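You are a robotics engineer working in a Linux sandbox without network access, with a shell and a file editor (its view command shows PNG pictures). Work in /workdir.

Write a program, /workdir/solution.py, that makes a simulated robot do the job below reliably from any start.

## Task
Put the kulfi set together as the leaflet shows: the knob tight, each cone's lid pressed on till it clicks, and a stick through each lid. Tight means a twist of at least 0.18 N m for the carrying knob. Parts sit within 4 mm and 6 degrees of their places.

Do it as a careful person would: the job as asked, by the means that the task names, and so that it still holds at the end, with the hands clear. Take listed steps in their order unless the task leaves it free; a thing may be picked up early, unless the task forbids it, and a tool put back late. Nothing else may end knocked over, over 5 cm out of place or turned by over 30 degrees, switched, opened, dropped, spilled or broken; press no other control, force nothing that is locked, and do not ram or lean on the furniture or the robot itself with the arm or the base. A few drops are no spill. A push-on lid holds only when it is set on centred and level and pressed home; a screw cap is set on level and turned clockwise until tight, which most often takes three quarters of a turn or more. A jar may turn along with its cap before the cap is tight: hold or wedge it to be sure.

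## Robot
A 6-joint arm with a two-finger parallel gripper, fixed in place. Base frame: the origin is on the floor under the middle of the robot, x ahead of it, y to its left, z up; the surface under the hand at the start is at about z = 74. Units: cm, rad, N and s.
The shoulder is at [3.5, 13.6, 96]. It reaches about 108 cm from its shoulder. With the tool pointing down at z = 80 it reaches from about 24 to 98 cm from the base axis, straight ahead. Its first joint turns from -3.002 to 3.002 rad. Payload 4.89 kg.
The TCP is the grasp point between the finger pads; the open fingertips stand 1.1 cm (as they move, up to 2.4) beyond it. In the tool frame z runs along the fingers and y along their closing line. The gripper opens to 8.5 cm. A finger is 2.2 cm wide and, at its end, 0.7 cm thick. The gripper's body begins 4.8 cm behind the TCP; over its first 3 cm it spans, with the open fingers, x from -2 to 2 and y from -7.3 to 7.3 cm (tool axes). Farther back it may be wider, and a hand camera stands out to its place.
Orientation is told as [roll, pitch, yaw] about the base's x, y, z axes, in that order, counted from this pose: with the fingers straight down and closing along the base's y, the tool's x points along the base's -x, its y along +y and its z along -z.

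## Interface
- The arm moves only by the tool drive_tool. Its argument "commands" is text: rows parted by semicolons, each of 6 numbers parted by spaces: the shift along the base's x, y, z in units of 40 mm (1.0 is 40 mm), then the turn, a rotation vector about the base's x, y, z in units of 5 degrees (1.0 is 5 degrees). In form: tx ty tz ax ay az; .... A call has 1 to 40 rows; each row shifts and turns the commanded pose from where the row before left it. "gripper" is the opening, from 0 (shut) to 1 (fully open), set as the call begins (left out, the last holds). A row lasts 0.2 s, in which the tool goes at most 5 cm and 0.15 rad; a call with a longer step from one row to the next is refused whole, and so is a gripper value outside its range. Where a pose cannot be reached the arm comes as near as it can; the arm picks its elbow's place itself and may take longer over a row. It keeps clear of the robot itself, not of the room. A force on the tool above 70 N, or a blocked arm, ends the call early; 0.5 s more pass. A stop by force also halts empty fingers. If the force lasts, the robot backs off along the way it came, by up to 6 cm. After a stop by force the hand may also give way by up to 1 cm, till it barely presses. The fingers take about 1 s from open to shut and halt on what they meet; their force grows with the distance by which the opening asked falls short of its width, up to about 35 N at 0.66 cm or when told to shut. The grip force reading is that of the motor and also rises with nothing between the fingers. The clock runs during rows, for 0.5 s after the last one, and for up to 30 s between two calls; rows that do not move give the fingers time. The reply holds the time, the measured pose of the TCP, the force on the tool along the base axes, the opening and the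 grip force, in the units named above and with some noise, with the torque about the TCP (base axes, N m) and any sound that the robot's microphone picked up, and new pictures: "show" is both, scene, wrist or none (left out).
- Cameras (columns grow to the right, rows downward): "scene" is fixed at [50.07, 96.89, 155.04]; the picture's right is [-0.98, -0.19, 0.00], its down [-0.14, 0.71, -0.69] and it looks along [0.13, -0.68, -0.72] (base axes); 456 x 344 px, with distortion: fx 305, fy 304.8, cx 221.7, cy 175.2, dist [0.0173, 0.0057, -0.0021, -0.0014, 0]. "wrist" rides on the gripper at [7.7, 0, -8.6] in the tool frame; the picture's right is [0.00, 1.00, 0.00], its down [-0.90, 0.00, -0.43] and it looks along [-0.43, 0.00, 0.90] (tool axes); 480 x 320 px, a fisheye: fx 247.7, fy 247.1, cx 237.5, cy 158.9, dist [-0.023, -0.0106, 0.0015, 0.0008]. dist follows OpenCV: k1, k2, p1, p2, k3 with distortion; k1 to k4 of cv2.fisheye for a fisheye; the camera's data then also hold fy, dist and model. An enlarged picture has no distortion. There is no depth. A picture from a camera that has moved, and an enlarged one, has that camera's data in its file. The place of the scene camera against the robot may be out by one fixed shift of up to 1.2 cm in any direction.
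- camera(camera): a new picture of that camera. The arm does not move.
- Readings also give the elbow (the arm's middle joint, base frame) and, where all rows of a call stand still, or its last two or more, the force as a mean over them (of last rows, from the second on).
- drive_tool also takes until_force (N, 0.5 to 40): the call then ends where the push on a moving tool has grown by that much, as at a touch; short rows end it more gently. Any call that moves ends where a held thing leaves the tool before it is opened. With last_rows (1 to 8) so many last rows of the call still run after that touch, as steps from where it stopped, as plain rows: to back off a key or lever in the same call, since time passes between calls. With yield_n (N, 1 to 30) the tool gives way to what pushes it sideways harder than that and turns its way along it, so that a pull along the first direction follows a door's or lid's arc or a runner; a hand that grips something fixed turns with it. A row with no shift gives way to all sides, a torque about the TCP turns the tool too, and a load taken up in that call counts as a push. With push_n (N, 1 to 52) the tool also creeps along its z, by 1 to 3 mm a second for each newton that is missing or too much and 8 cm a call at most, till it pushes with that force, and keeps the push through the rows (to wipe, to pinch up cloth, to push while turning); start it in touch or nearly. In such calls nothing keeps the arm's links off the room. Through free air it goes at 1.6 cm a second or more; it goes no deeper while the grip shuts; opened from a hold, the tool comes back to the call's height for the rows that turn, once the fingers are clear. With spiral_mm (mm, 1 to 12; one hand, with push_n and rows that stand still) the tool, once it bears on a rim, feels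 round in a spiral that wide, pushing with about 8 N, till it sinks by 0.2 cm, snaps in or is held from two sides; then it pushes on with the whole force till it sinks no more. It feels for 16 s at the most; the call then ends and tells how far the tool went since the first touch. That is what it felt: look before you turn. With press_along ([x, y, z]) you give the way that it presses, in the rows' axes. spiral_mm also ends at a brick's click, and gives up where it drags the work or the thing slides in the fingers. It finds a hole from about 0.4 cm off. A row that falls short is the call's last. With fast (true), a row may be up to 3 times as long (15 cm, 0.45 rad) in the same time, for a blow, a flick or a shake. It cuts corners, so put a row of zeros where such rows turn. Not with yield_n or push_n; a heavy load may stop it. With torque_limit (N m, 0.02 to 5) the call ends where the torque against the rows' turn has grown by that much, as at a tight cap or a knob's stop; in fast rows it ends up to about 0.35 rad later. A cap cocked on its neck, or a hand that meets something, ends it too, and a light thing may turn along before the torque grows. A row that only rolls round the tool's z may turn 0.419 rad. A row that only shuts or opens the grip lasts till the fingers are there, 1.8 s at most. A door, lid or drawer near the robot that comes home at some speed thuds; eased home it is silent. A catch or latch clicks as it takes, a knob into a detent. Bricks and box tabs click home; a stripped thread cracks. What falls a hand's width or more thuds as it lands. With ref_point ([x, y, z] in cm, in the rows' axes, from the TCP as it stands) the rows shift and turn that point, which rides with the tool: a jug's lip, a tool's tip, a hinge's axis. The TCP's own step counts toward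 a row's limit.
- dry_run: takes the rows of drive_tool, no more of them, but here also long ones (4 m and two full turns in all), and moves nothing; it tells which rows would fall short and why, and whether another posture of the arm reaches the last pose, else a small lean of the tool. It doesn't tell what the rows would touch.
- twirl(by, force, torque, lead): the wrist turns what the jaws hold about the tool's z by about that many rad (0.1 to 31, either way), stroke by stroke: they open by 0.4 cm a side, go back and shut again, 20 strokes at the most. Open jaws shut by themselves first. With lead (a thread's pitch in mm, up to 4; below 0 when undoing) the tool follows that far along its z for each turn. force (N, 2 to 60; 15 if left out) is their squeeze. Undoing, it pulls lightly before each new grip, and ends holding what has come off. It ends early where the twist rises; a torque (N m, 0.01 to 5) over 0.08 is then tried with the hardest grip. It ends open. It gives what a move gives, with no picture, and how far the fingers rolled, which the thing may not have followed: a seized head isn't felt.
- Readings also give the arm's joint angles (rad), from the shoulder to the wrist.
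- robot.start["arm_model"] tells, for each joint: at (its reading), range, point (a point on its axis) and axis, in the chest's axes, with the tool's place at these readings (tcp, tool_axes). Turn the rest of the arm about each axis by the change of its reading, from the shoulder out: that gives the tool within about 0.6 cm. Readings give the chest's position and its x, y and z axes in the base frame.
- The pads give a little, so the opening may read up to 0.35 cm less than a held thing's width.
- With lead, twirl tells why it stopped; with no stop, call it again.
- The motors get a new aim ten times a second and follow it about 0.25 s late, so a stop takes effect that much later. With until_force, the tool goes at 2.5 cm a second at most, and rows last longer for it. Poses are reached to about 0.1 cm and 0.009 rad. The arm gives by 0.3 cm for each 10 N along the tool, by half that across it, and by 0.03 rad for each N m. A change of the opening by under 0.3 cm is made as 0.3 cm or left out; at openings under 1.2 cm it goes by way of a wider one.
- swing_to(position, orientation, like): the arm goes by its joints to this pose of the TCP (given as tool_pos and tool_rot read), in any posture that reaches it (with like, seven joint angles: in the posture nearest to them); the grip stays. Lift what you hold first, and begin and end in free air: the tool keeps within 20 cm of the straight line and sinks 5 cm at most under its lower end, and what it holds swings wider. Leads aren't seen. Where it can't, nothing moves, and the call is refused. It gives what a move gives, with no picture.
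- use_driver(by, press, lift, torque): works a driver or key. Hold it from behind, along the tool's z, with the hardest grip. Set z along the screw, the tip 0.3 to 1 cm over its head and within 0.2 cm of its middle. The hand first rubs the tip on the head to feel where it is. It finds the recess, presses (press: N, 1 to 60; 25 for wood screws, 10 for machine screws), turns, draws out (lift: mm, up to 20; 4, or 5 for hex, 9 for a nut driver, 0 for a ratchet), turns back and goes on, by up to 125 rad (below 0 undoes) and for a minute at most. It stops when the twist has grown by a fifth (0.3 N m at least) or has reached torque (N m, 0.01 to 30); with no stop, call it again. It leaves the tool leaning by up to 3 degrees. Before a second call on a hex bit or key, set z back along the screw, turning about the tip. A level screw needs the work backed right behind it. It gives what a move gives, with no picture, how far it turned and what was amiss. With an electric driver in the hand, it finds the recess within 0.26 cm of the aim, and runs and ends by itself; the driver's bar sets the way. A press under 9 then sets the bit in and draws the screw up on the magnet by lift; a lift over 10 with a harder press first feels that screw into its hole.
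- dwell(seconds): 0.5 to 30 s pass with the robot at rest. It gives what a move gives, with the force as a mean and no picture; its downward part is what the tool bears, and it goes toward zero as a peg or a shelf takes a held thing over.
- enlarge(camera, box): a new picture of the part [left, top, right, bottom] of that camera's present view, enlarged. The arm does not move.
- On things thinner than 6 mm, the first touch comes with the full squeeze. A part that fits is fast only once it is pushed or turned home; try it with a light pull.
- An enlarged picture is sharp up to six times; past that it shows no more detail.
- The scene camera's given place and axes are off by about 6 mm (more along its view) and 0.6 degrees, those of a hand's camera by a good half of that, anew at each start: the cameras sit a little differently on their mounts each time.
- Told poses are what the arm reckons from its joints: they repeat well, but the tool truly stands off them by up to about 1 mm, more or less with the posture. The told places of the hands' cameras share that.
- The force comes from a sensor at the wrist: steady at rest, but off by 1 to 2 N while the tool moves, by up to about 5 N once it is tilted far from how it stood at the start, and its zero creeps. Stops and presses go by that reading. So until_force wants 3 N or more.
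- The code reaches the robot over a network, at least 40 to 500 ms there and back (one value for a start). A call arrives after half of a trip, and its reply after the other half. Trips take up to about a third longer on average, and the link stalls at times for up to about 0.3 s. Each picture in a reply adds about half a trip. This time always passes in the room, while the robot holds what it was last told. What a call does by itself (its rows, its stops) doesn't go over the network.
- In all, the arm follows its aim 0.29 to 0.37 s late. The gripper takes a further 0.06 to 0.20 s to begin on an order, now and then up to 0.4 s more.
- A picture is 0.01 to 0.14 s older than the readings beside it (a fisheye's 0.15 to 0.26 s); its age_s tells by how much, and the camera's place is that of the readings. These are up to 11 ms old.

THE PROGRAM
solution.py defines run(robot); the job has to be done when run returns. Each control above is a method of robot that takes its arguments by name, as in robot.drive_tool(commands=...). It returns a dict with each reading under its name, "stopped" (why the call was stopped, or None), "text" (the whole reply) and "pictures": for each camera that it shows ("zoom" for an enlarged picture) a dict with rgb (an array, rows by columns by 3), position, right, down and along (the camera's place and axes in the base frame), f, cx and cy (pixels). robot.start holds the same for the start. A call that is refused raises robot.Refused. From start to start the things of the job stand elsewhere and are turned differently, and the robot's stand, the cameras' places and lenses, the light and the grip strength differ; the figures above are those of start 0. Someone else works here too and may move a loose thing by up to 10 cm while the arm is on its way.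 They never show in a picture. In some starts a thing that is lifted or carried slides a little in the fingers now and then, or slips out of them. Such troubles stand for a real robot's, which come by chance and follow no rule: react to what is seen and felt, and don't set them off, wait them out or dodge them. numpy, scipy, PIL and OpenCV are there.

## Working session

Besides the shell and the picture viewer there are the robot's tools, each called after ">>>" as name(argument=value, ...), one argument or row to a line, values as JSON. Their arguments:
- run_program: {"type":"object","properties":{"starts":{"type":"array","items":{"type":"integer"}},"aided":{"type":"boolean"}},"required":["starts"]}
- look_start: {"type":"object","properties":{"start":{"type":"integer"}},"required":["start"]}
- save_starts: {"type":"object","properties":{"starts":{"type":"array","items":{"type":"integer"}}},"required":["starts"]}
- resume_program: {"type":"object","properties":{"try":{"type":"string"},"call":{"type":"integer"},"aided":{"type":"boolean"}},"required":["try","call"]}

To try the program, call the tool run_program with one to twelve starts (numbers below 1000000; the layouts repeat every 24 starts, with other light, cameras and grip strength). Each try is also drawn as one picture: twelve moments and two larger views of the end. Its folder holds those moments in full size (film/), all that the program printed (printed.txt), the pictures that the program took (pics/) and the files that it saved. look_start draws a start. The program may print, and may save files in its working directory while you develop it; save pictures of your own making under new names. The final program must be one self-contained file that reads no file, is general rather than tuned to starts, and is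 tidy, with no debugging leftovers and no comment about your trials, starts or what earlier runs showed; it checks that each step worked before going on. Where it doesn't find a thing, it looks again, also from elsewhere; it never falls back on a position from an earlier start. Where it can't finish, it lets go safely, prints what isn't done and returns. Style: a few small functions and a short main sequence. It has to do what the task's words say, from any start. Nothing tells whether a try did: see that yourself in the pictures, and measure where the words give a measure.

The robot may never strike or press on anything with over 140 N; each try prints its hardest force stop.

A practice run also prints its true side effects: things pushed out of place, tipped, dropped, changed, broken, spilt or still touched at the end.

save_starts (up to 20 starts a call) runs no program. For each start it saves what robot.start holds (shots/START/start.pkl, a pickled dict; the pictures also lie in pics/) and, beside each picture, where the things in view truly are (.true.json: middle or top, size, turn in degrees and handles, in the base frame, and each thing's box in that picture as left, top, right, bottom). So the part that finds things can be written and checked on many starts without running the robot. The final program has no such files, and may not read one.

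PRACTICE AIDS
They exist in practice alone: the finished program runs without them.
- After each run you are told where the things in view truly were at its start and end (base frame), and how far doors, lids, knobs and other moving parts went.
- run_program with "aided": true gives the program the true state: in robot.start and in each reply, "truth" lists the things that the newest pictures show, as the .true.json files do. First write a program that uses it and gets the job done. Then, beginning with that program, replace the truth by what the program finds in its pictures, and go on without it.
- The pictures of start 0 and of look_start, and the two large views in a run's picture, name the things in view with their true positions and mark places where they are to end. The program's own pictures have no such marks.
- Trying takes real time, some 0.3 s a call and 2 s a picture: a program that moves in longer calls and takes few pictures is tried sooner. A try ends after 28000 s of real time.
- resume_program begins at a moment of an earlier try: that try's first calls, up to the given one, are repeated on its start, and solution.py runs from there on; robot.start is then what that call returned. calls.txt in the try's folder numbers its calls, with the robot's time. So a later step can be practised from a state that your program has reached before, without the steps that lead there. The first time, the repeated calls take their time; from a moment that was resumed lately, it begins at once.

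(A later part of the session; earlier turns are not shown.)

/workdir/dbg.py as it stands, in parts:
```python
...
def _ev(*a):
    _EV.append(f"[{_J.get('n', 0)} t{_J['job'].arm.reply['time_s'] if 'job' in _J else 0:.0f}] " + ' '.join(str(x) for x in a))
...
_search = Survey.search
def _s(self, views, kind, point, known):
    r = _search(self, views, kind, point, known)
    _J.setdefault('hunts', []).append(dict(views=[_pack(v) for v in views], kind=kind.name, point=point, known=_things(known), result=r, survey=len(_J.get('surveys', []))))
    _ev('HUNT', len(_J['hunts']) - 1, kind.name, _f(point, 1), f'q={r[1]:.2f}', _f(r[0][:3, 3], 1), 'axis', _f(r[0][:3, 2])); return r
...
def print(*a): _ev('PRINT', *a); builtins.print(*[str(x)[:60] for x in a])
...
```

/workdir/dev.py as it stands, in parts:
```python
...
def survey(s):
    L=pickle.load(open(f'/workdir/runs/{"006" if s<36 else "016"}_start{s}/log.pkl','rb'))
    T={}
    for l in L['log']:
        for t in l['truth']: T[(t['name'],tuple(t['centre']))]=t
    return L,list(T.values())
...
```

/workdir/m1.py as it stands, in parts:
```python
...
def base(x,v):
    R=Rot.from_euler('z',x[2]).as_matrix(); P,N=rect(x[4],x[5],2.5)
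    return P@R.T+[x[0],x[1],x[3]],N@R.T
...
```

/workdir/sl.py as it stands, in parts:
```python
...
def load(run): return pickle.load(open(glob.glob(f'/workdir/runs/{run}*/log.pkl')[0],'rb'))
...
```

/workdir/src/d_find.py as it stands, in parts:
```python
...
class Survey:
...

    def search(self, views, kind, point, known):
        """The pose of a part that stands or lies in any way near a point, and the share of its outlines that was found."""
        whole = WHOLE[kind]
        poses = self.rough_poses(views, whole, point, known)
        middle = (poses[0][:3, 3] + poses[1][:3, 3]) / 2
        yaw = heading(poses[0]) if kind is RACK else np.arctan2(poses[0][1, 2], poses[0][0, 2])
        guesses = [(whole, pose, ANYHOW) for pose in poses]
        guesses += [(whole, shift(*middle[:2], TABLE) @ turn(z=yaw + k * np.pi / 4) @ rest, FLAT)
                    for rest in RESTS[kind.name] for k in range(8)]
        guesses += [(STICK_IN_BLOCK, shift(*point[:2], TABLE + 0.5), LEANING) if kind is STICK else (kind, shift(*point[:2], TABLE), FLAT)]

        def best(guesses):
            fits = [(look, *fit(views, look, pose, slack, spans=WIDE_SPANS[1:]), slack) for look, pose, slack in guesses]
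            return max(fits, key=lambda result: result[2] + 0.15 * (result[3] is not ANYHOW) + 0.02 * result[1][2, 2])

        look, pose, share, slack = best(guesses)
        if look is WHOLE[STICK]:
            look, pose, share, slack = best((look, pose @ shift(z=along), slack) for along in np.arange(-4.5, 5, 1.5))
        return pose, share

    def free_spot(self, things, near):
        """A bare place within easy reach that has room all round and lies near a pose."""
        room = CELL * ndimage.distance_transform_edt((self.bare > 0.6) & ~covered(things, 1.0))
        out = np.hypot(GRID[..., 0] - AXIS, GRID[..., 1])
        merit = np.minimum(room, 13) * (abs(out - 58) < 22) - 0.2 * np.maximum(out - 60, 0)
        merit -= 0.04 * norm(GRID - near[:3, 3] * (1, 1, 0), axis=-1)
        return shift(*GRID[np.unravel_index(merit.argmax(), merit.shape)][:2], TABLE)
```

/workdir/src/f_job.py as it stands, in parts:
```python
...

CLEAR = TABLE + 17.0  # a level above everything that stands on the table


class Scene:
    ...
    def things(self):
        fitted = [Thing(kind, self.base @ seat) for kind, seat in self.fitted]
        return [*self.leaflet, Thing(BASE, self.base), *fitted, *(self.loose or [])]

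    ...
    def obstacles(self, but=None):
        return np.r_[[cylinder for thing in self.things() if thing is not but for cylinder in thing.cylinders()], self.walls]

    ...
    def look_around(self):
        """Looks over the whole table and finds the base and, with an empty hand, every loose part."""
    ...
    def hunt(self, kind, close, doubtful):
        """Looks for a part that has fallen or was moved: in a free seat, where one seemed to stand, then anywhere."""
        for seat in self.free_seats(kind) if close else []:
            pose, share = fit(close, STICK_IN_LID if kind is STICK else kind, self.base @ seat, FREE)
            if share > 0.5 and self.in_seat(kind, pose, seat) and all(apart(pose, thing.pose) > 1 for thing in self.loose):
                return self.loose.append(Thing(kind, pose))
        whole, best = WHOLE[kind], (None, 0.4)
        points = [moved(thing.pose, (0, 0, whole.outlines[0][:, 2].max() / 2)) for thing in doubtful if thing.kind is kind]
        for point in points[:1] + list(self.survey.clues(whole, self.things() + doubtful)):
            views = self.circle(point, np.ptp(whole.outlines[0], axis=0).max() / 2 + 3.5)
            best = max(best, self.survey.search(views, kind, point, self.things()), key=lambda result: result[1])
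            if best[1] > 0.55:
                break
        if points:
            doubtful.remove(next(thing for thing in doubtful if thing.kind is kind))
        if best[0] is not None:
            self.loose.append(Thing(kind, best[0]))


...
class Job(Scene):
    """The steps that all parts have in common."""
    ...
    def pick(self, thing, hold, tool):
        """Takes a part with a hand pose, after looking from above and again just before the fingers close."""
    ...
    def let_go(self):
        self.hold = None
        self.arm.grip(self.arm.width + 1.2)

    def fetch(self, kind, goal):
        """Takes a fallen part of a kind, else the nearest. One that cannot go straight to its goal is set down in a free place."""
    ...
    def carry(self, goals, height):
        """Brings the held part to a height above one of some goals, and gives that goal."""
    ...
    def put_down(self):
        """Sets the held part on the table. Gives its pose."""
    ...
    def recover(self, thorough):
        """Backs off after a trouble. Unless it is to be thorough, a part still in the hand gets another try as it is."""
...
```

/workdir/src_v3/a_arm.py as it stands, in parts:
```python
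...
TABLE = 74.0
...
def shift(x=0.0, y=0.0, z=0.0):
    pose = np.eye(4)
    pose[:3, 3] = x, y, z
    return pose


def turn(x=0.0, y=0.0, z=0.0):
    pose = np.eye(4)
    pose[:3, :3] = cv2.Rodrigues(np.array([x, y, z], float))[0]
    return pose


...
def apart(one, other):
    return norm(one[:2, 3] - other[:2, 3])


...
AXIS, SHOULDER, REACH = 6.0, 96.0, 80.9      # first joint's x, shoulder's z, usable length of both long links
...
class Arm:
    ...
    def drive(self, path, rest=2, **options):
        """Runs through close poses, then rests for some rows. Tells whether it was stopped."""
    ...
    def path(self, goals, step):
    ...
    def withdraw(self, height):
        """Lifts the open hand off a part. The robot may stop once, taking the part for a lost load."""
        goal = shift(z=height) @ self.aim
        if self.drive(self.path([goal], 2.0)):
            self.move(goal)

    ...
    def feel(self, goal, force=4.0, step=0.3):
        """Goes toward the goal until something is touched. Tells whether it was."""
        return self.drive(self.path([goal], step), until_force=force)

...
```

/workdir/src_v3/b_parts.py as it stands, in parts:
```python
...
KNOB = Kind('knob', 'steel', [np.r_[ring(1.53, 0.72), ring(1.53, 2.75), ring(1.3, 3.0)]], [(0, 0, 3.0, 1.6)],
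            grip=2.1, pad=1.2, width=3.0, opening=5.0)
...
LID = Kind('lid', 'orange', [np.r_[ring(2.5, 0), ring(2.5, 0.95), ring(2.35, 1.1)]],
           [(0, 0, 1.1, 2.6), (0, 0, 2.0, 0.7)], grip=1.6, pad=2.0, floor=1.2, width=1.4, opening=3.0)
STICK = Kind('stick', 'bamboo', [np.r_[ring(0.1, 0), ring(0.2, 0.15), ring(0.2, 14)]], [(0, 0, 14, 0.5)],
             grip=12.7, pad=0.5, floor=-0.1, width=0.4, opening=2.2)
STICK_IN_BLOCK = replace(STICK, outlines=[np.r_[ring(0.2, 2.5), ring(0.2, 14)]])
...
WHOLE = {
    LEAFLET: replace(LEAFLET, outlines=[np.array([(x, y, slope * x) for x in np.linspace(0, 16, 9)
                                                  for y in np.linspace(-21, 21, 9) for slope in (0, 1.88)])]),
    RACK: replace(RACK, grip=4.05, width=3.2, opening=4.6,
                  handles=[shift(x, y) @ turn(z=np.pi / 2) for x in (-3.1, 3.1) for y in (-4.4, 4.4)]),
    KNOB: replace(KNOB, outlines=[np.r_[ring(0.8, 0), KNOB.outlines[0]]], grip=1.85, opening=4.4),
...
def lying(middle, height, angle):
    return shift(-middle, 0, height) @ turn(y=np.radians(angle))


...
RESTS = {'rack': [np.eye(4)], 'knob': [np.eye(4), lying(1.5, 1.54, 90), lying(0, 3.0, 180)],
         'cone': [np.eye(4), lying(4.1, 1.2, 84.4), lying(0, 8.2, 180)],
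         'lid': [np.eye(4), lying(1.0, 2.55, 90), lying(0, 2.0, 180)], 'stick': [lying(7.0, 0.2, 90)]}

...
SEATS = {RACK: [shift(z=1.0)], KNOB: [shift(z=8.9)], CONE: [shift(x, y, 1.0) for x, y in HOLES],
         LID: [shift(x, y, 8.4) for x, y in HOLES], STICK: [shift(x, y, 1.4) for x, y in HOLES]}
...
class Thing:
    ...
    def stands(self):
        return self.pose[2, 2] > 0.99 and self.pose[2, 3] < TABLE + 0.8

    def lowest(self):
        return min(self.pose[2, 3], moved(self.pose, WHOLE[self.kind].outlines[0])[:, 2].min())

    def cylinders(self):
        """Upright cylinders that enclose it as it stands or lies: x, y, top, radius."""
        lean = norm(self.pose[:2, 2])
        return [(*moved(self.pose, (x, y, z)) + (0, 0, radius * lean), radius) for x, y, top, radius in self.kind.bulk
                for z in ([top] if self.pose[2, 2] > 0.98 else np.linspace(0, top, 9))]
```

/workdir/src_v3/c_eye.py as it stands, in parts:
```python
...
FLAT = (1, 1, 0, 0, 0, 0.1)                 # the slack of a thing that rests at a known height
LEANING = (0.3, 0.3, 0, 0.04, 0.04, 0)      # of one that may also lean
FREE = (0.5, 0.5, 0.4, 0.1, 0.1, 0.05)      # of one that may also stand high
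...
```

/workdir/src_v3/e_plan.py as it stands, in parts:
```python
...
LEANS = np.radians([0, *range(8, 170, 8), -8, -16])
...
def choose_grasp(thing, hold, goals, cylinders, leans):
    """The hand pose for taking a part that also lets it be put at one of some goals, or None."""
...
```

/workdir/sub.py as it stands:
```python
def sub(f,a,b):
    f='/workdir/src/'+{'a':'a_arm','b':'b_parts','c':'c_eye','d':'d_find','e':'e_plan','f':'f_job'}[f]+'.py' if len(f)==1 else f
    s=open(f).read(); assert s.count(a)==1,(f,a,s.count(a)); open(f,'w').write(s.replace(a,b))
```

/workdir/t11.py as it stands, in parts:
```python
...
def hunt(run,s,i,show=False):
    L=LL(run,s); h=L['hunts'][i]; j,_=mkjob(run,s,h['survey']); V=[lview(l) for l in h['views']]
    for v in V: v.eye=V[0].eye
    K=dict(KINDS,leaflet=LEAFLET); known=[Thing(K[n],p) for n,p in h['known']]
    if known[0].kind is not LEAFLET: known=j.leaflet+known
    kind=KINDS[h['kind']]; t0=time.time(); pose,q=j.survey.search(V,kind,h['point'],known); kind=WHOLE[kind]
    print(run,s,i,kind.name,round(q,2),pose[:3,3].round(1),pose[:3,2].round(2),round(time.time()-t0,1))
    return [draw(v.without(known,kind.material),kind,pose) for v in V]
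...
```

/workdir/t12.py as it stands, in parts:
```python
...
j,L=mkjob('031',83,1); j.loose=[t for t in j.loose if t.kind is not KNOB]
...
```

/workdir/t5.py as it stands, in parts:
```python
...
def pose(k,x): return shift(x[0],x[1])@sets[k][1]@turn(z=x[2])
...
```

View /workdir/v/a.png

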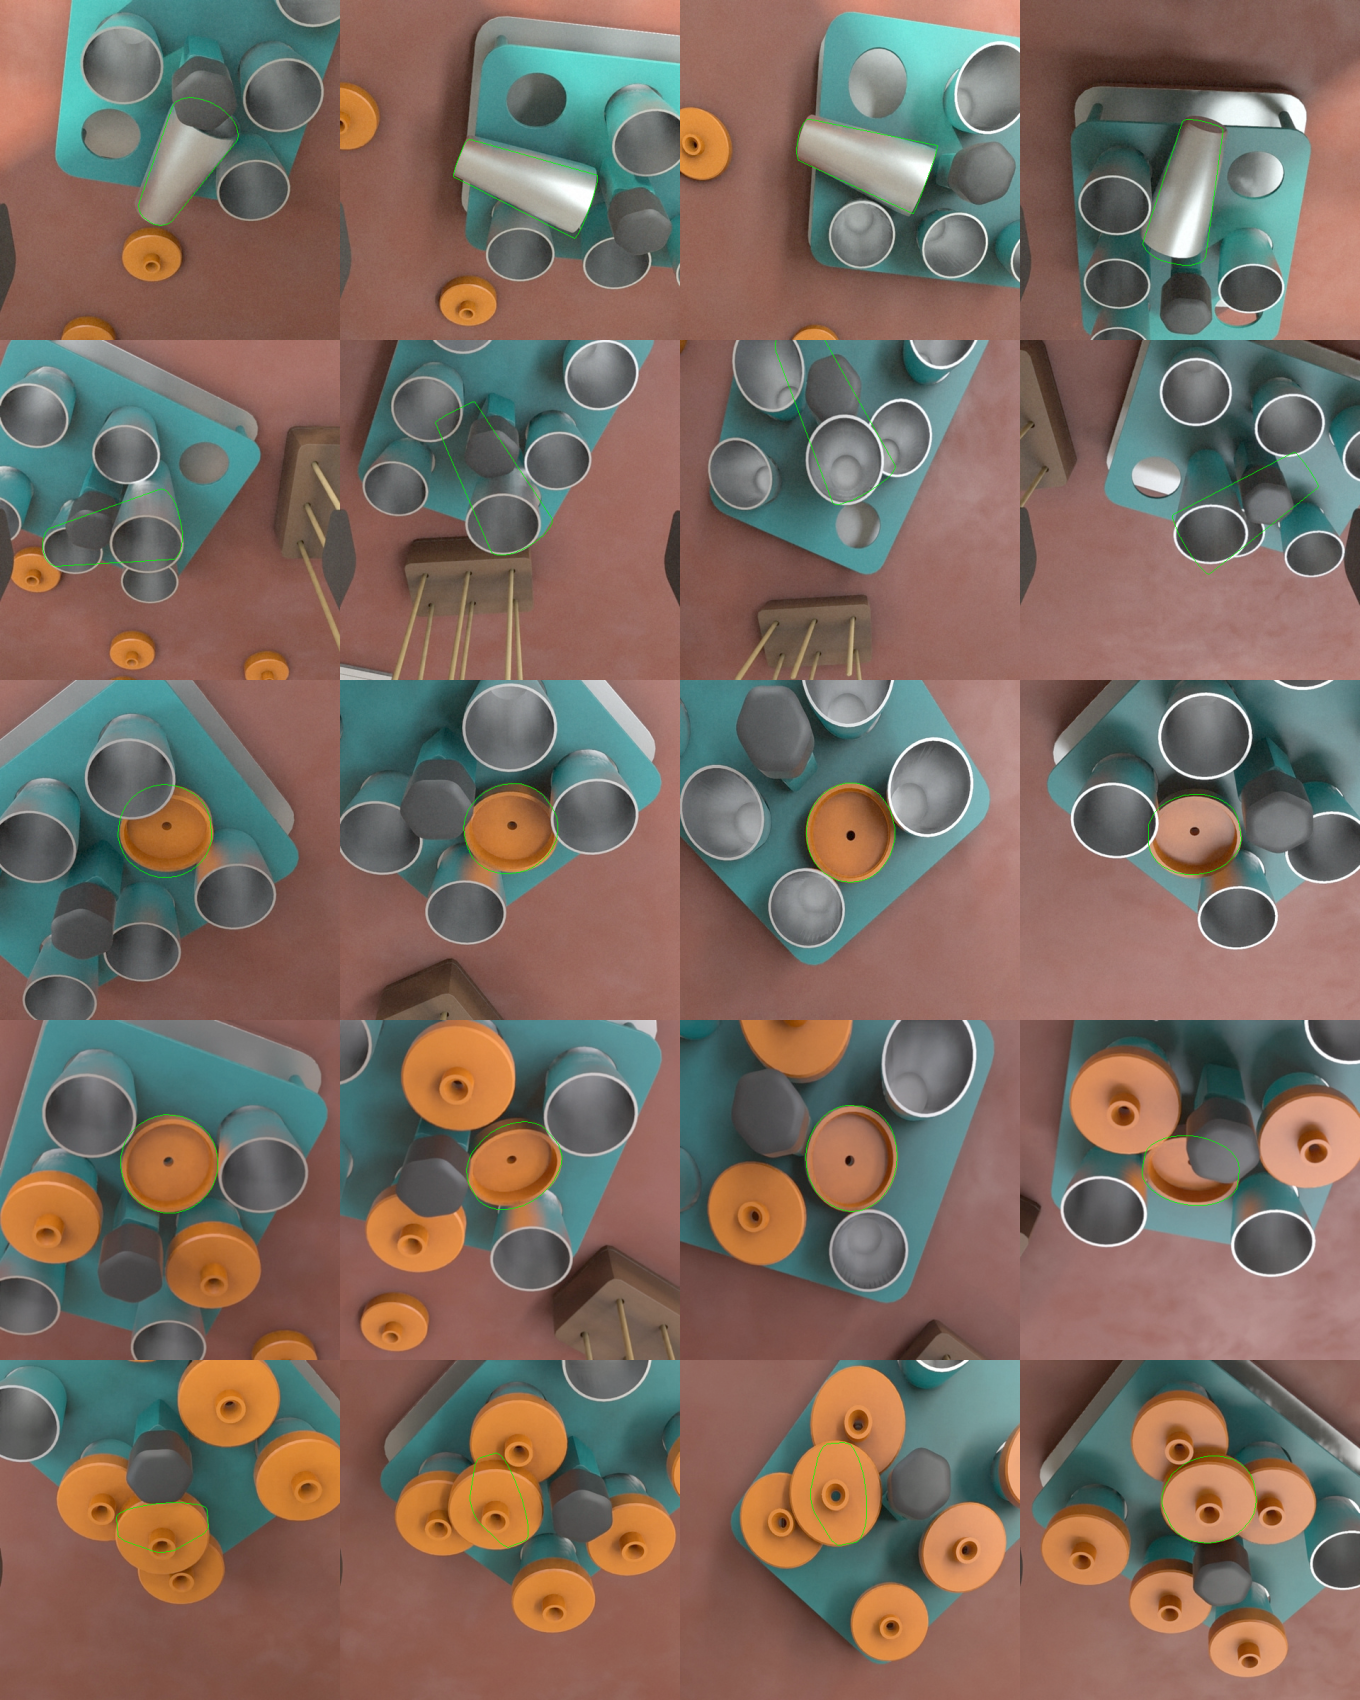

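```bash
cd /workdir && python3 - <<'E'
import glob,pickle,numpy as np
tot=0;out=[]
for d in sorted(glob.glob('runs/0[23]*_start*')):
    if int(d[5:8]) not in (21,22,23,31,35,36): continue
    try: L=pickle.load(open(d+'/log.pkl','rb')); b=L['surveys'][0]['base']
    except Exception as e: continue
    tot+=1; kind=None
    for l in open(d+'/events.txt'):
        w=l.split()
        if len(w)<4: continue
        if w[2]=='pick': kind=w[3]
        if w[2]=='STOP' and 'left the tool' in l:
            p=np.array([*map(float,w[3].split(',')),1]); q=np.linalg.inv(b)@p
            out.append((kind,d[5:],q[:3].round(0),abs(q[0])<13 and abs(q[1])<11))
print(tot,len(out))
from collections import Counter
print(Counter(o[0] for o in out))
for o in out:
    if o[3]: print(o)
E
```

```text
62 47
Counter({'lid': 15, 'STICK': 12, 'stick': 3, 'CONE': 3, 'LID': 3, 'RACK': 3, 'rack': 2, 'WHOLE[CONE]': 2, 'KNOB': 2, 'knob': 1, 'WHOLE[STICK]': 1})
('lid', '022_start59', array([ 6.,  4., 17.]), np.True_)
('lid', '022_start60', array([ 6.,  4., 17.]), np.True_)
('lid', '022_start62', array([ 6.,  4., 17.]), np.True_)
('lid', '022_start63', array([-0.,  4., 17.]), np.True_)
('rack', '022_start64', array([-0.,  0., 20.]), np.True_)
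('lid', '023_start66', array([ 6., -5., 16.]), np.True_)
('lid', '023_start69', array([-6., -4., 15.]), np.True_)
('lid', '023_start69', array([ 6.,  4., 16.]), np.True_)
('lid', '023_start70', array([ 0., -5., 16.]), np.True_)
('lid', '023_start74', array([-0., -4., 15.]), np.True_)
('lid', '023_start74', array([ 6., -4., 16.]), np.True_)
('lid', '023_start76', array([-0.,  4., 16.]), np.True_)
('KNOB', '031_start87', array([ 9., -8., 21.]), np.True_)
('STICK', '035_start88', array([ 4.,  8., 31.]), np.True_)
('RACK', '035_start95', array([-0., -0., 11.]), np.True_)
('RACK', '035_start95', array([-0., -0., 20.]), np.True_)
('STICK', '035_start95', array([ 2., 11., 31.]), np.True_)
```

```bash
cd /workdir && cat t11.py; echo ----; cat t12.py; echo ----; cat t9.py; for s in 91 96 98; do python3 - <<E
import pickle,numpy as np
np.set_printoptions(precision=1,suppress=True)
H=pickle.load(open('runs/036_start$s/log.pkl','rb'))['hunts']
for i,h in list(enumerate(H))[:12]: print($s,i,h['kind'],h['point'],round(h['result'][1],2),h['result'][0][:3,3])
E
done
```

```text
from t9 import *
import sys
def hunt(run,s,i,show=False):
    L=LL(run,s); h=L['hunts'][i]; j,_=mkjob(run,s,h['survey']); V=[lview(l) for l in h['views']]
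    for v in V: v.eye=V[0].eye
    K=dict(KINDS,leaflet=LEAFLET); known=[Thing(K[n],p) for n,p in h['known']]
    if known[0].kind is not LEAFLET: known=j.leaflet+known
    kind=KINDS[h['kind']]; t0=time.time(); pose,q=j.survey.search(V,kind,h['point'],known); kind=WHOLE[kind]
    print(run,s,i,kind.name,round(q,2),pose[:3,3].round(1),pose[:3,2].round(2),round(time.time()-t0,1))
    return [draw(v.without(known,kind.material),kind,pose) for v in V]
if __name__=='__main__':
    ims=hunt('029',73,4)+hunt('029',73,0)
    cv2.imwrite('v/a.png',mont(ims,4,0.7))
----
from t11 import *
for a in [('031',79,0),('031',79,1),('031',79,7),('031',80,1),('031',80,2),('031',80,8),('031',84,7),('031',84,34),('031',85,5),('031',86,0),('031',89,0),('031',89,18),('031',89,29),('031',83,0),('031',87,1),('029',73,4),('028',64,0)]: hunt(*a)
j,L=mkjob('031',83,1); j.loose=[t for t in j.loose if t.kind is not KNOB]
way,tool=choose_drag(Thing(KNOB,L['hunts'][0]['result'][0]),j.obstacles()); print(way[:2,3],tool[:3,3],ang(tool),posture(tool))
----
from sv import *
def mkjob(run,s,k):
    L=LL(run,s); V=new(f'{run}_start{s}',k); d=L['surveys'][k]
    j=Job.__new__(Job); j.survey=Survey(V); j.eye=V[0].eye; j.base=d['base']; j.hold=None
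    j.fitted=[(KINDS[n],[x for x in SEATS[KINDS[n]] if np.allclose(x,p)][0]) for n,p in d.get('fitted',[])]
    j.leaflet,j.walls=j.survey.find_leaflet(),j.survey.walls(); j.loose=None; j.find_standing(); return j,L
def ang(tool): return round(float(np.degrees(np.arccos(-tool[2,2].clip(-1,1)))))
if __name__=='__main__':
    for k in range(5):
        j,L=mkjob('026',73,k); print([p.round(1) for p in j.survey.clues(WHOLE[CONE],j.things())],len(j.walls))
    h=L['hunts'][19]; V=[lview(l) for l in h['views']]
    for v in V: v.eye=V[0].eye
    pose,q=j.survey.search(V,WHOLE[CONE],h['point'],j.things()); print(pose,q)
    t=Thing(CONE,pose); t0=time.time()
    for goals in j.resting_places(CONE):
        tool=choose_grasp(t,WHOLE[CONE],goals,j.obstacles(),LEANS); print(None if tool is None else (ang(tool),clearance(tool,5,j.obstacles()),inv(tool)@pose),time.time()-t0)
    j,L=mkjob('025',74,0); print([p.round(1) for p in j.survey.clues(WHOLE[STICK],j.things())])
    j,L=mkjob('027',75,0); print([p.round(1) for p in j.survey.clues(WHOLE[KNOB],j.things())])
    j,L=mkjob('028',64,0); print([p.round(1) for p in j.survey.clues(WHOLE[RACK],j.things())])
91 0 cone [79.2 -2.8 76. ] 0.76 [85.2 -3.5 75.2]
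91 1 cone [51.6 47.2 76. ] 0.74 [47.2 44.4 75.2]
91 2 cone [65.6  7.2 76. ] 0.73 [67.1  0.6 75.2]
91 3 lid [72.1 -0.7 75. ] 1.0 [72.2 -0.6 74. ]
91 4 cone [63.6 24.8 84. ] 0.23 [64.7 17.9 75.2]
91 5 cone [77.2 29.6 74.3] 0.28 [78.6 24.9 75.2]
91 6 cone [70. 28. 80.] 0.13 [74.2 27.6 74. ]
91 7 cone [69.6 20.8 80. ] 0.19 [61.6 25.3 75.2]
91 8 cone [63.6 24.8 84. ] 0.37 [58.1 19.3 85. ]
91 9 cone [76.4 29.6 76. ] 0.27 [79.  25.1 75.2]
91 10 cone [69.2 29.2 80. ] 0.12 [75.7 31.2 75.2]
91 11 cone [70.  21.6 80. ] 0.19 [61.7 25.7 75.2]
96 0 rack [51.2 52.7 76.1] 0.93 [51.2 52.9 74. ]
96 1 lid [56.  15.6 84. ] 0.38 [55.3 14.9 83.2]
96 2 lid [90.4 40.  82. ] 0.26 [86.1 38.2 76.5]
96 3 lid [93.6 31.2 76. ] 0.23 [91.7 30.9 76.5]
96 4 lid [86.  36.4 78. ] 0.25 [86.3 36.6 76.5]
96 5 lid [56.  15.6 84. ] 0.41 [55.8 13.8 84.1]
96 6 lid [87.6 38.4 74.3] 0.3 [86.1 38.  76.5]
96 7 lid [93.6 31.2 76. ] 0.28 [91.7 31.  76.5]
96 8 lid [94.  41.6 74.3] 0.27 [90.1 40.5 76.5]
96 9 lid [56.  15.6 84. ] 0.41 [55.7 14.  84.1]
96 10 lid [87.6 38.4 74.3] 0.29 [86.2 36.9 76.5]
96 11 lid [94.8 36.4 74.3] 0.26 [92.7 35.9 76.5]
98 0 cone [51.2 32.  84. ] 0.36 [45.1 28.8 88.8]
98 1 cone [91.6 66.  84. ] 0.0 [95.5 66.4 74. ]
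98 2 cone [82.4 48.4 76. ] 0.25 [81.2 48.4 74. ]
98 3 cone [38.4 38.4 80. ] 0.19 [38.6 37.3 74. ]
```

```bash
cd /workdir && python3 t12.py > /tmp/t12_old.txt; python3 - <<'E'
from sub import sub
sub('d','''    def search(self, views, kind, point, known):
        """The pose of a part that stands or lies in any way near a point, and the share of its outlines that was found."""
''','''    def search(self, views, kind, point, known, levels):
        """The pose of a part near a point, best resting on one of some levels, and the share of it that was found."""
''')
sub('d','''        guesses += [(whole, shift(*middle[:2], TABLE) @ turn(z=yaw + k * np.pi / 4) @ rest, FLAT)
                    for rest in RESTS[kind.name] for k in range(8)]
        guesses += [(STICK_IN_BLOCK, shift(*point[:2], TABLE + 0.5), LEANING) if kind is STICK else (kind, shift(*point[:2], TABLE), FLAT)]
''','''        guesses += [(whole, shift(*middle[:2], level) @ turn(z=yaw + k * np.pi / 4) @ rest, FLAT)
                    for level in levels for rest in RESTS[kind.name] for k in range(8)]
        if kind is STICK:
            guesses += [(STICK_IN_BLOCK, shift(*point[:2], TABLE + 0.5), LEANING)]
        else:
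            guesses += [(kind, shift(point[0] + x, point[1] + y, level), FLAT if level == TABLE else FREE)
                        for level in levels for x, y in product((0, -2, 2), repeat=2)]
''')
sub('b',"'lid': [np.eye(4), lying(1.0, 2.55, 90), lying(0, 2.0, 180)],","'lid': [np.eye(4), lying(1.0, 2.55, 90), lying(0, 2.0, 180), lying(0.3, 2.09, 151.4)],")
sub('f','''            best = max(best, self.survey.search(views, kind, point, self.things()), key=lambda result: result[1])
''','''            levels = LEVELS if apart(shift(*point), self.base) < 14 else LEVELS[:1]
            best = max(best, self.survey.search(views, kind, point, self.things(), levels), key=lambda result: result[1])
''')
sub('f','''CLEAR = TABLE + 17.0  # a level above everything that stands on the table
''','''CLEAR = TABLE + 17.0                        # a level above everything that stands on the table
LEVELS = [TABLE, TABLE + 5.2, TABLE + 9.5]  # what a part may fall on: the table, the fitted rack, the fitted lids
''')
sub('/workdir/t11.py',"h['point'],known); kind","h['point'],known,LEVELS if apart(shift(*h['point']),j.base)<14 else LEVELS[:1]); kind")
sub('/workdir/dbg.py',"def _s(self, views, kind, point, known):\n    r = _search(self, views, kind, point, known)","def _s(self, views, kind, point, known, *a):\n    r = _search(self, views, kind, point, known, *a)")
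E
cat > t13.py <<'E'
from t11 import *
for a in [(90,0),(90,1),(91,4),(91,5),(91,6),(91,7),(91,8),(98,0),(92,0),(93,0),(93,2),(94,0),(94,1),(96,1),(96,5),(96,9)]: hunt('036',*a)
E
python3 t13.py; python3 t12.py > /tmp/t12_new.txt; paste -d'\n' /tmp/t12_old.txt /tmp/t12_new.txt | cut -c1-90
```

```text
036 90 0 cone 0.65 [63.2  8.2 80.4] [0.15 0.98 0.1 ] 3.5
036 90 1 cone 0.56 [63.2  8.1 80.4] [0.13 0.99 0.1 ] 4.0
036 91 4 cone 1.0 [62.6 24.  79.2] [-0.01  0.01  1.  ] 3.7
036 91 5 cone 0.28 [72.7 26.7 75.2] [0.88 0.46 0.1 ] 2.3
036 91 6 cone 0.19 [69.7 25.9 84.7] [0.89 0.45 0.1 ] 3.6
036 91 7 cone 0.25 [67.  21.3 84.7] [-0.12  0.99  0.1 ] 4.0
036 91 8 cone 1.0 [62.6 24.  79.2] [-0.01  0.    1.  ] 3.6
036 98 0 cone 1.0 [50.8 31.7 79.2] [-0.    0.01  1.  ] 3.7
036 92 0 cone 0.73 [62.8 17.9 80.7] [0.35 0.93 0.13] 3.4
036 93 0 lid 0.72 [65.3 43.5 80.3] [ 0.01 -0.09  1.  ] 4.1
036 93 2 lid 0.78 [65.4 42.7 80.3] [-0.01  0.01  1.  ] 3.8
036 94 0 lid 0.76 [65.9 29.2 80.5] [0.02 0.3  0.96] 4.0
036 94 1 lid 0.81 [66.  29.2 80.5] [0.01 0.3  0.96] 3.8
036 96 1 lid 0.66 [55.6 14.2 83.4] [0.01 0.02 1.  ] 4.0
036 96 5 lid 0.67 [55.6 14.2 83.5] [0. 0. 1.] 3.7
036 96 9 lid 0.71 [57.6 11.8 82.4] [-0.01  0.    1.  ] 4.0
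031 79 0 stick 0.89 [81.4 48.  74.5] [-0.06 -0.04  1.  ] 2.0
031 79 0 stick 0.89 [81.4 48.  74.5] [-0.06 -0.04  1.  ] 2.1
031 79 1 stick 0.78 [81.1 47.9 77.4] [-0.05 -0.04  1.  ] 2.0
031 79 1 stick 0.78 [81.1 47.9 77.4] [-0.05 -0.04  1.  ] 2.0
031 79 7 stick 0.99 [78.6 19.3 74.2] [0.19 0.98 0.  ] 2.2
031 79 7 stick 0.99 [78.6 19.3 74.2] [0.19 0.98 0.  ] 2.1
031 80 1 cone 1.0 [54.6 37.8 74. ] [0. 0. 1.] 2.4
031 80 1 cone 1.0 [54.6 37.8 74. ] [0. 0. 1.] 2.4
031 80 2 cone 0.19 [76.8 44.3 75.2] [-0.76 -0.64  0.1 ] 2.2
031 80 2 cone 0.19 [76.8 44.3 75.2] [-0.76 -0.64  0.1 ] 2.3
031 80 8 cone 0.26 [31.8 31.8 75.2] [-0.17  0.98  0.1 ] 2.4
031 80 8 cone 0.26 [31.8 31.8 75.2] [-0.17  0.98  0.1 ] 2.6
031 84 7 cone 1.0 [60.7 44.  74. ] [0. 0. 1.] 2.5
031 84 7 cone 1.0 [60.7 44.  74. ] [0. 0. 1.] 2.4
031 84 34 stick 0.34 [78.3 31.5 74.5] [-0.03 -0.04  1.  ] 2.0
031 84 34 stick 0.34 [78.3 31.5 74.5] [-0.03 -0.04  1.  ] 1.9
031 85 5 stick 1.0 [67.8  2.  74.2] [-0.97  0.25  0.  ] 2.3
031 85 5 stick 1.0 [67.8  2.  74.2] [-0.97  0.25  0.  ] 2.2
031 86 0 cone 1.0 [36.1 11.3 74. ] [0. 0. 1.] 2.4
031 86 0 cone 1.0 [36.1 11.3 74. ] [0. 0. 1.] 2.4
031 89 0 rack 0.96 [58.3 60.3 74. ] [0. 0. 1.] 2.5
031 89 0 rack 0.96 [58.3 60.3 74. ] [0. 0. 1.] 3.5
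031 89 18 cone 0.34 [73.2 47.8 76.6] [0.42 0.86 0.29] 2.1
031 89 18 cone 0.34 [73.2 47.8 76.6] [0.42 0.86 0.29] 2.3
031 89 29 stick 0.82 [77.1 56.5 74.5] [0.05 0.   1.  ] 1.9
031 89 29 stick 0.82 [77.1 56.5 74.5] [0.05 0.   1.  ] 1.8
031 83 0 knob 0.9 [94.3  1.5 75.5] [-0.41  0.91  0.  ] 2.0
031 83 0 knob 0.9 [94.3  1.5 75.5] [-0.41  0.91  0.  ] 2.3
031 87 1 knob 0.96 [36.2 38.2 74. ] [0. 0. 1.] 2.2
031 87 1 knob 0.96 [36.2 38.2 74. ] [0. 0. 1.] 2.3
029 73 4 cone 0.63 [83.6 24.2 75.2] [0.27 0.96 0.1 ] 2.3
029 73 4 cone 0.63 [83.6 24.2 75.2] [0.27 0.96 0.1 ] 2.3
028 64 0 rack 0.95 [64.6 22.7 77.9] [-0.51  0.13  0.85] 2.4
028 64 0 rack 0.95 [64.6 22.7 77.9] [-0.51  0.13  0.85] 6.7
[-0. -5.] [93.513  3.233 79.46 ] 0 [ -0.116  76.557 103.66    0.      0.     -1.438]
[-0. -5.] [93.513  3.233 79.46 ] 0 [ -0.116  76.557 103.66    0.      0.     -1.438]
```

```bash
cd /workdir && python3 - <<'E'
from sub import sub
sub('d','''point[1] + y, level), FLAT if level == TABLE else FREE)''','''point[1] + y, level), FLAT)''')
E
python3 t13.py
```

```text
036 90 0 cone 0.65 [63.2  8.2 80.4] [0.15 0.98 0.1 ] 3.3
036 90 1 cone 0.56 [63.2  8.1 80.4] [0.13 0.99 0.1 ] 3.7
036 91 4 cone 1.0 [62.6 24.  79.2] [0. 0. 1.] 3.5
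036 91 5 cone 0.28 [72.7 26.7 75.2] [0.88 0.46 0.1 ] 2.4
036 91 6 cone 0.18 [72.2 27.3 79.2] [0. 0. 1.] 3.4
036 91 7 cone 0.25 [67.  21.3 84.7] [-0.12  0.99  0.1 ] 3.5
036 91 8 cone 1.0 [62.6 24.  79.2] [0. 0. 1.] 3.6
036 98 0 cone 1.0 [50.7 31.8 79.2] [0. 0. 1.] 3.7
036 92 0 cone 0.73 [62.8 17.9 80.7] [0.35 0.93 0.13] 3.6
036 93 0 lid 0.72 [65.3 43.5 81.2] [ 0. -0. -1.] 4.2
036 93 2 lid 0.78 [65.4 42.7 81.2] [-0.  0. -1.] 4.1
036 94 0 lid 0.83 [66.  29.2 80.7] [-0.04  0.44  0.9 ] 4.0
036 94 1 lid 0.76 [65.9 29.6 81.3] [ 0.14 -0.46 -0.88] 4.1
036 96 1 lid 0.65 [55.6 14.2 83.5] [0. 0. 1.] 4.1
036 96 5 lid 0.67 [55.6 14.2 83.5] [0. 0. 1.] 3.8
036 96 9 lid 0.66 [55.5 14.4 83.5] [0. 0. 1.] 3.9
```

```bash
cd /workdir && python3 - <<'E'
from sub import sub
sub('a','''    def grip(self, width):''','''    def rub(self, goal):
        """Goes sideways toward the goal, bearing lightly on what lies below."""
        self.drive(self.path([goal], 0.2), push_n=5, press_along=[0, 0, -1])
        self.aim = self.tool

    def grip(self, width):''')
sub('f','''            self.arm.feel(shift(z=-0.8) @ tool)
            self.arm.feel(way @ shift(z=-0.15) @ self.arm.aim, force=15.0)
''','''            self.arm.feel(shift(z=-1.5) @ tool)
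            self.arm.rub(way @ self.arm.aim)
''')
sub('e','''    outward = turn(z=np.arctan2(thing.pose[1, 3], thing.pose[0, 3] - AXIS))

    def openness(way):
        gaps = [norm(own[:, None, :2] + way[:2] * share - cylinders[:, :2], axis=2) - cylinders[:, 3] for share in (0.3, 0.6, 1)]
''','''    outward = turn(z=np.arctan2(thing.pose[1, 3], thing.pose[0, 3] - AXIS))
    higher = cylinders[cylinders[:, 2] > thing.lowest() + 0.4]

    def openness(way):
        gaps = [norm(own[:, None, :2] + way[:2] * share - higher[:, :2], axis=2) - higher[:, 3] for share in (0.3, 0.6, 1)]
''')
sub('e','''    tops = [(thing.pose @ shift(z=hold.grip) @ handle)[:3, 3] + (0, 0, hold.width / 2) for handle in hold.handles]
''','''    rise = hold.width / 2 * norm(thing.pose[:2, 2])
    tops = [(thing.pose @ shift(z=hold.grip) @ handle)[:3, 3] + (0, 0, rise) for handle in hold.handles]
''')
sub('b','''# How each part can rest on the table: upright, on its side, upside down.''','''# How each part can rest on the table: upright, on its side, upside down. A lid on its side falls upright when let go.''')
sub('b',"lying(1.0, 2.55, 90), lying(0, 2.0, 180), lying(0.3, 2.09, 151.4)],","lying(0.5, 2.3, 65), lying(0, 2.0, 180), lying(0.3, 2.09, 151.4)],\n        ")
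E
sed -n '/^RESTS/,/^$/p' src/b_parts.py
cat > flip.txt <<'E'
def _run(robot):
    job=Job(robot); job.look_around()
    for kind in (LID,KNOB,LID,KNOB):
        thing=min((t for t in job.loose if t.kind is kind and t.stands()),key=lambda t:-min(apart(t.pose,o.pose) for o in job.things() if o is not t))
        hold=WHOLE[kind]; spot=job.free_spot()
        job.pick(thing,hold,choose_grasp(thing,hold,[spot],job.obstacles(thing),LEANS[:1])); job.put_down(); thing=Thing(kind,spot); job.loose.append(thing)
        goals=[spot@shift(z=7)@turn(z=k*np.pi/4)@turn(y=np.radians(130)) for k in range(8)]
        tool=choose_grasp(thing,hold,goals,job.obstacles(thing),LEANS)
        job.pick(thing,hold,tool); job.carry(goals,0.5); job.let_go(); job.arm.withdraw(8); _ev('DROPPED',kind.name)
        for attempt in range(3):
            try:
                job.recover(True)
                for _ in range(4):
                    if any(t.kind is kind and not t.stands() for t in job.loose): job.fetch(kind,job.base@SEATS[kind][0])
                    if job.hold: job.put_down()
                break
            except Trouble as t: print(kind.name,t)
        job.look_around(); print(kind.name,[t.stands() for t in job.loose if t.kind is kind])
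E
python3 mk.py "$(cat flip.txt)"
```

```text
RESTS = {'rack': [np.eye(4)], 'knob': [np.eye(4), lying(1.5, 1.54, 90), lying(0, 3.0, 180)],
         'cone': [np.eye(4), lying(4.1, 1.2, 84.4), lying(0, 8.2, 180)],
         'lid': [np.eye(4), lying(0.5, 2.3, 65), lying(0, 2.0, 180), lying(0.3, 2.09, 151.4)],
         'stick': [lying(7.0, 0.2, 90)]}
```

>>> run_program(
  starts=[93,94,99,100],
)

```text
start 93: the program ran to its end; ended at 114 s after 51 calls; force stops 0; side effects: none; picture: runs/037_start93/film.png
truly, at the start (base frame, cm): carrier base middle [64.1, 38.6, 79.1], turned 78.0 degrees; cone rack middle [51.8, 74.5, 77.9], turned 19.0 degrees; kulfi cone middle [59.3, 20.6, 78.1], turned -15.0 degrees; bamboo stick middle [85.9, 57.1, 81.5], turned -115.0 degrees; kulfi cone middle [80.8, 25.9, 78.1], turned -1.0 degrees; bamboo stick middle [84.2, 53.5, 81.5], turned -115.0 degrees; kulfi cone middle [68.3, -17.0, 78.1], turned 64.0 degrees; bamboo stick middle [82.5, 49.9, 81.5], turned -115.0 degrees; kulfi cone middle [81.6, 14.3, 78.1], turned 7.0 degrees; bamboo stick middle [89.5, 55.9, 81.5], turned -115.0 degrees; kulfi cone middle [81.8, 34.1, 78.1], turned -86.0 degrees; bamboo stick middle [87.6, 51.9, 81.5], turned -115.0 degrees; kulfi cone middle [93.2, -8.1, 78.1], turned -41.0 degrees; bamboo stick middle [86.1, 48.6, 81.5], turned -115.0 degrees; carrying knob middle [49.8, 31.4, 75.5], turned 58.0 degrees; cone lid middle [51.6, 19.4, 75.0], turned -169.0 degrees
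truly, at the end (base frame, cm): carrier base middle [64.1, 38.6, 79.1], turned 78.0 degrees; cone rack middle [51.8, 74.5, 77.9], turned 19.0 degrees; kulfi cone middle [59.3, 20.6, 78.1], turned -15.0 degrees; bamboo stick middle [85.9, 57.1, 81.5], turned -115.0 degrees; kulfi cone middle [80.8, 25.9, 78.1], turned -1.0 degrees; bamboo stick middle [84.2, 53.5, 81.5], turned -115.0 degrees; kulfi cone middle [68.3, -17.0, 78.1], turned 64.0 degrees; bamboo stick middle [82.5, 49.9, 81.5], turned -115.0 degrees; kulfi cone middle [81.6, 14.3, 78.1], turned 7.0 degrees; bamboo stick middle [89.5, 55.9, 81.5], turned -115.0 degrees; kulfi cone middle [81.8, 34.1, 78.1], turned -86.0 degrees; bamboo stick middle [87.6, 51.9, 81.5], turned -115.0 degrees; kulfi cone middle [93.2, -8.1, 78.1], turned -41.0 degrees; bamboo stick middle [86.1, 48.6, 81.5], turned -115.0 degrees; carrying knob middle [49.8, 31.4, 75.5], turned 58.0 degrees; cone lid middle [51.6, 19.4, 75.0], turned -169.0 degrees
ccos(-tool[2, 2].clip(-1, 1))))), 'spin', posture(tool)[5].round(1), 'room', round(clearance(tool, hold.opening, self.obstacles(thing)), 1))
                                                                                                  ~~~~^^^^^^
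TypeError: 'NoneType' object is not subscriptable

start 94: the program ran to its end; ended at 113 s after 50 calls; force stops 0; side effects: none; picture: runs/037_start94/film.png
truly, at the start (base frame, cm): carrier base middle [66.0, 25.4, 79.1], turned -81.0 degrees; cone rack middle [81.3, 66.3, 77.9], turned 31.0 degrees; kulfi cone middle [46.0, 24.2, 78.1], turned 104.0 degrees; bamboo stick middle [75.9, 49.1, 81.5], turned -100.0 degrees; kulfi cone middle [45.5, 17.2, 78.1], turned 78.0 degrees; bamboo stick middle [75.1, 45.2, 81.5], turned -100.0 degrees; bamboo stick middle [74.4, 41.3, 81.5], turned -100.0 degrees; kulfi cone middle [77.7, -5.9, 78.1], turned -29.0 degrees; bamboo stick middle [79.7, 48.9, 81.5], turned -100.0 degrees; kulfi cone middle [53.5, 6.0, 78.1], turned -15.0 degrees; bamboo stick middle [78.9, 44.5, 81.5], turned -100.0 degrees; kulfi cone middle [92.1, 3.6, 78.1], turned 149.0 degrees; bamboo stick middle [78.2, 41.0, 81.5], turned -100.0 degrees; carrying knob middle [54.8, 54.7, 75.5], turned -158.0 degrees; cone lid middle [66.5, 2.6, 75.0], turned 166.0 degrees; cone lid middle [66.5, -18.3, 75.0], turned 143.0 degrees
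truly, at the end (base frame, cm): carrier base middle [66.0, 25.4, 79.1], turned -81.0 degrees; cone rack middle [81.3, 66.3, 77.9], turned 31.0 degrees; kulfi cone middle [46.0, 24.2, 78.1], turned 104.0 degrees; bamboo stick middle [75.9, 49.1, 81.5], turned -100.0 degrees; kulfi cone middle [45.5, 17.2, 78.1], turned 78.0 degrees; bamboo stick middle [75.1, 45.2, 81.5], turned -100.0 degrees; kulfi cone middle [88.3, -7.2, 78.1], turned -36.0 degrees; bamboo stick middle [74.4, 41.3, 81.5], turned -100.0 degrees; kulfi cone middle [77.7, -5.9, 78.1], turned -29.0 degrees; bamboo stick middle [79.7, 48.9, 81.5], turned -100.0 degrees; bamboo stick middle [78.9, 44.5, 81.5], turned -100.0 degrees; kulfi cone middle [92.1, 3.6, 78.1], turned 149.0 degrees; bamboo stick middle [78.2, 41.0, 81.5], turned -100.0 degrees; carrying knob middle [54.8, 54.7, 75.5], turned -158.0 degrees; cone lid middle [66.5, 2.6, 75.0], turned 166.0 degrees; cone lid middle [43.5, 40.1, 75.0], turned -156.0 degrees
ccos(-tool[2, 2].clip(-1, 1))))), 'spin', posture(tool)[5].round(1), 'room', round(clearance(tool, hold.opening, self.obstacles(thing)), 1))
                                                                                                  ~~~~^^^^^^
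TypeError: 'NoneType' object is not subscriptable

start 99: the program ran to its end; ended at 88 s after 41 calls; force stops 0; side effects: none; picture: runs/037_start99/film.png
truly, at the start (base frame, cm): carrier base middle [66.4, 17.2, 79.1], turned 88.0 degrees; cone rack middle [56.0, 45.0, 77.9], turned -95.0 degrees; kulfi cone middle [75.1, 33.6, 78.1], turned -117.0 degrees; bamboo stick middle [71.7, 57.3, 81.5], turned -97.0 degrees; kulfi cone middle [45.6, 1.1, 78.1], turned -115.0 degrees; bamboo stick middle [71.2, 53.3, 81.5], turned -97.0 degrees; kulfi cone middle [38.0, -8.4, 78.1], turned -58.0 degrees; bamboo stick middle [70.7, 49.3, 81.5], turned -97.0 degrees; kulfi cone middle [67.0, -21.2, 78.1], turned 71.0 degrees; bamboo stick middle [75.5, 57.2, 81.5], turned -97.0 degrees; kulfi cone middle [52.2, 12.7, 78.1], turned 128.0 degrees; bamboo stick middle [75.0, 52.8, 81.5], turned -97.0 degrees; kulfi cone middle [85.4, -5.1, 78.1], turned 38.0 degrees; bamboo stick middle [74.6, 49.3, 81.5], turned -97.0 degrees; carrying knob middle [81.8, 63.9, 75.5], turned 60.0 degrees; cone lid middle [58.8, -3.5, 75.0], turned -64.0 degrees
truly, at the end (base frame, cm): carrier base middle [66.4, 17.2, 79.1], turned 88.0 degrees; cone rack middle [56.0, 45.0, 77.9], turned -95.0 degrees; kulfi cone middle [75.1, 33.6, 78.1], turned -117.0 degrees; bamboo stick middle [71.7, 57.3, 81.5], turned -97.0 degrees; kulfi cone middle [45.6, 1.1, 78.1], turned -115.0 degrees; bamboo stick middle [71.2, 53.3, 81.5], turned -97.0 degrees; kulfi cone middle [38.0, -8.4, 78.1], turned -58.0 degrees; bamboo stick middle [70.7, 49.3, 81.5], turned -97.0 degrees; kulfi cone middle [67.0, -21.2, 78.1], turned 71.0 degrees; bamboo stick middle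 [75.5, 57.2, 81.5], turned -97.0 degrees; kulfi cone middle [52.2, 12.7, 78.1], turned 128.0 degrees; bamboo stick middle [75.0, 52.8, 81.5], turned -97.0 degrees; kulfi cone middle [85.4, -5.1, 78.1], turned 38.0 degrees; bamboo stick middle [74.6, 49.3, 81.5], turned -97.0 degrees; carrying knob middle [81.8, 63.9, 75.5], turned 60.0 degrees; cone lid middle [58.8, -3.5, 75.0], turned -64.0 degrees
line 1236, in _m
    try: return _measure(self, kind, guess, *slacks, **k)
                ~~~~~~~~^^^^^^^^^^^^^^^^^^^^^^^^^^^^^^^^^
  File "solution.py", line 454, in measure
    raise Trouble(f'the {kind.name} is not where it was expected')
<run_path>.Trouble: the lid is not where it was expected

start 100: the program ran to its end; ended at 117 s after 50 calls; force stops 0; side effects: none; picture: runs/037_start100/film.png
truly, at the start (base frame, cm): carrier base middle [82.2, 28.3, 79.1], turned -97.0 degrees; cone rack middle [57.6, 49.9, 77.9], turned 36.0 degrees; kulfi cone middle [66.9, 15.2, 78.1], turned -92.0 degrees; bamboo stick middle [85.4, 53.7, 81.5], turned -111.0 degrees; kulfi cone middle [54.6, -9.8, 78.1], turned 106.0 degrees; bamboo stick middle [84.0, 50.0, 81.5], turned -111.0 degrees; kulfi cone middle [83.6, -16.3, 78.1], turned -170.0 degrees; bamboo stick middle [82.6, 46.3, 81.5], turned -111.0 degrees; kulfi cone middle [76.3, 4.1, 78.1], turned 179.0 degrees; bamboo stick middle [89.1, 52.8, 81.5], turned -111.0 degrees; kulfi cone middle [72.3, -3.7, 78.1], turned 116.0 degrees; bamboo stick middle [87.5, 48.7, 81.5], turned -111.0 degrees; kulfi cone middle [72.4, -12.1, 78.1], turned -48.0 degrees; bamboo stick middle [86.3, 45.3, 81.5], turned -111.0 degrees; carrying knob middle [65.6, 69.6, 75.5], turned -146.0 degrees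; cone lid middle [44.2, 5.4, 75.0], turned 65.0 degrees
truly, at the end (base frame, cm): carrier base middle [82.2, 28.3, 79.1], turned -97.0 degrees; cone rack middle [57.6, 49.9, 77.9], turned 36.0 degrees; kulfi cone middle [66.9, 15.2, 78.1], turned -92.0 degrees; bamboo stick middle [85.4, 53.7, 81.5], turned -111.0 degrees; kulfi cone middle [54.6, -9.8, 78.1], turned 106.0 degrees; bamboo stick middle [84.0, 50.0, 81.5], turned -111.0 degrees; kulfi cone middle [83.6, -16.3, 78.1], turned -170.0 degrees; bamboo stick middle [82.6, 46.3, 81.5], turned -111.0 degrees; kulfi cone middle [76.3, 4.1, 78.1], turned 179.0 degrees; bamboo stick middle [89.1, 52.8, 81.5], turned -111.0 degrees; kulfi cone middle [72.3, -3.7, 78.1], turned 116.0 degrees; bamboo stick middle [87.5, 48.7, 81.5], turned -111.0 degrees; kulfi cone middle [72.4, -12.1, 78.1], turned -48.0 degrees; bamboo stick middle [86.3, 45.3, 81.5], turned -111.0 degrees; carrying knob middle [65.6, 69.6, 75.5], turned -146.0 degrees; cone lid middle [42.7, 21.2, 75.0], turned 95.0 degrees
ccos(-tool[2, 2].clip(-1, 1))))), 'spin', posture(tool)[5].round(1), 'room', round(clearance(tool, hold.opening, self.obstacles(thing)), 1))
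                                                                                                  ~~~~^^^^^^
TypeError: 'NoneType' object is not subscriptable
```

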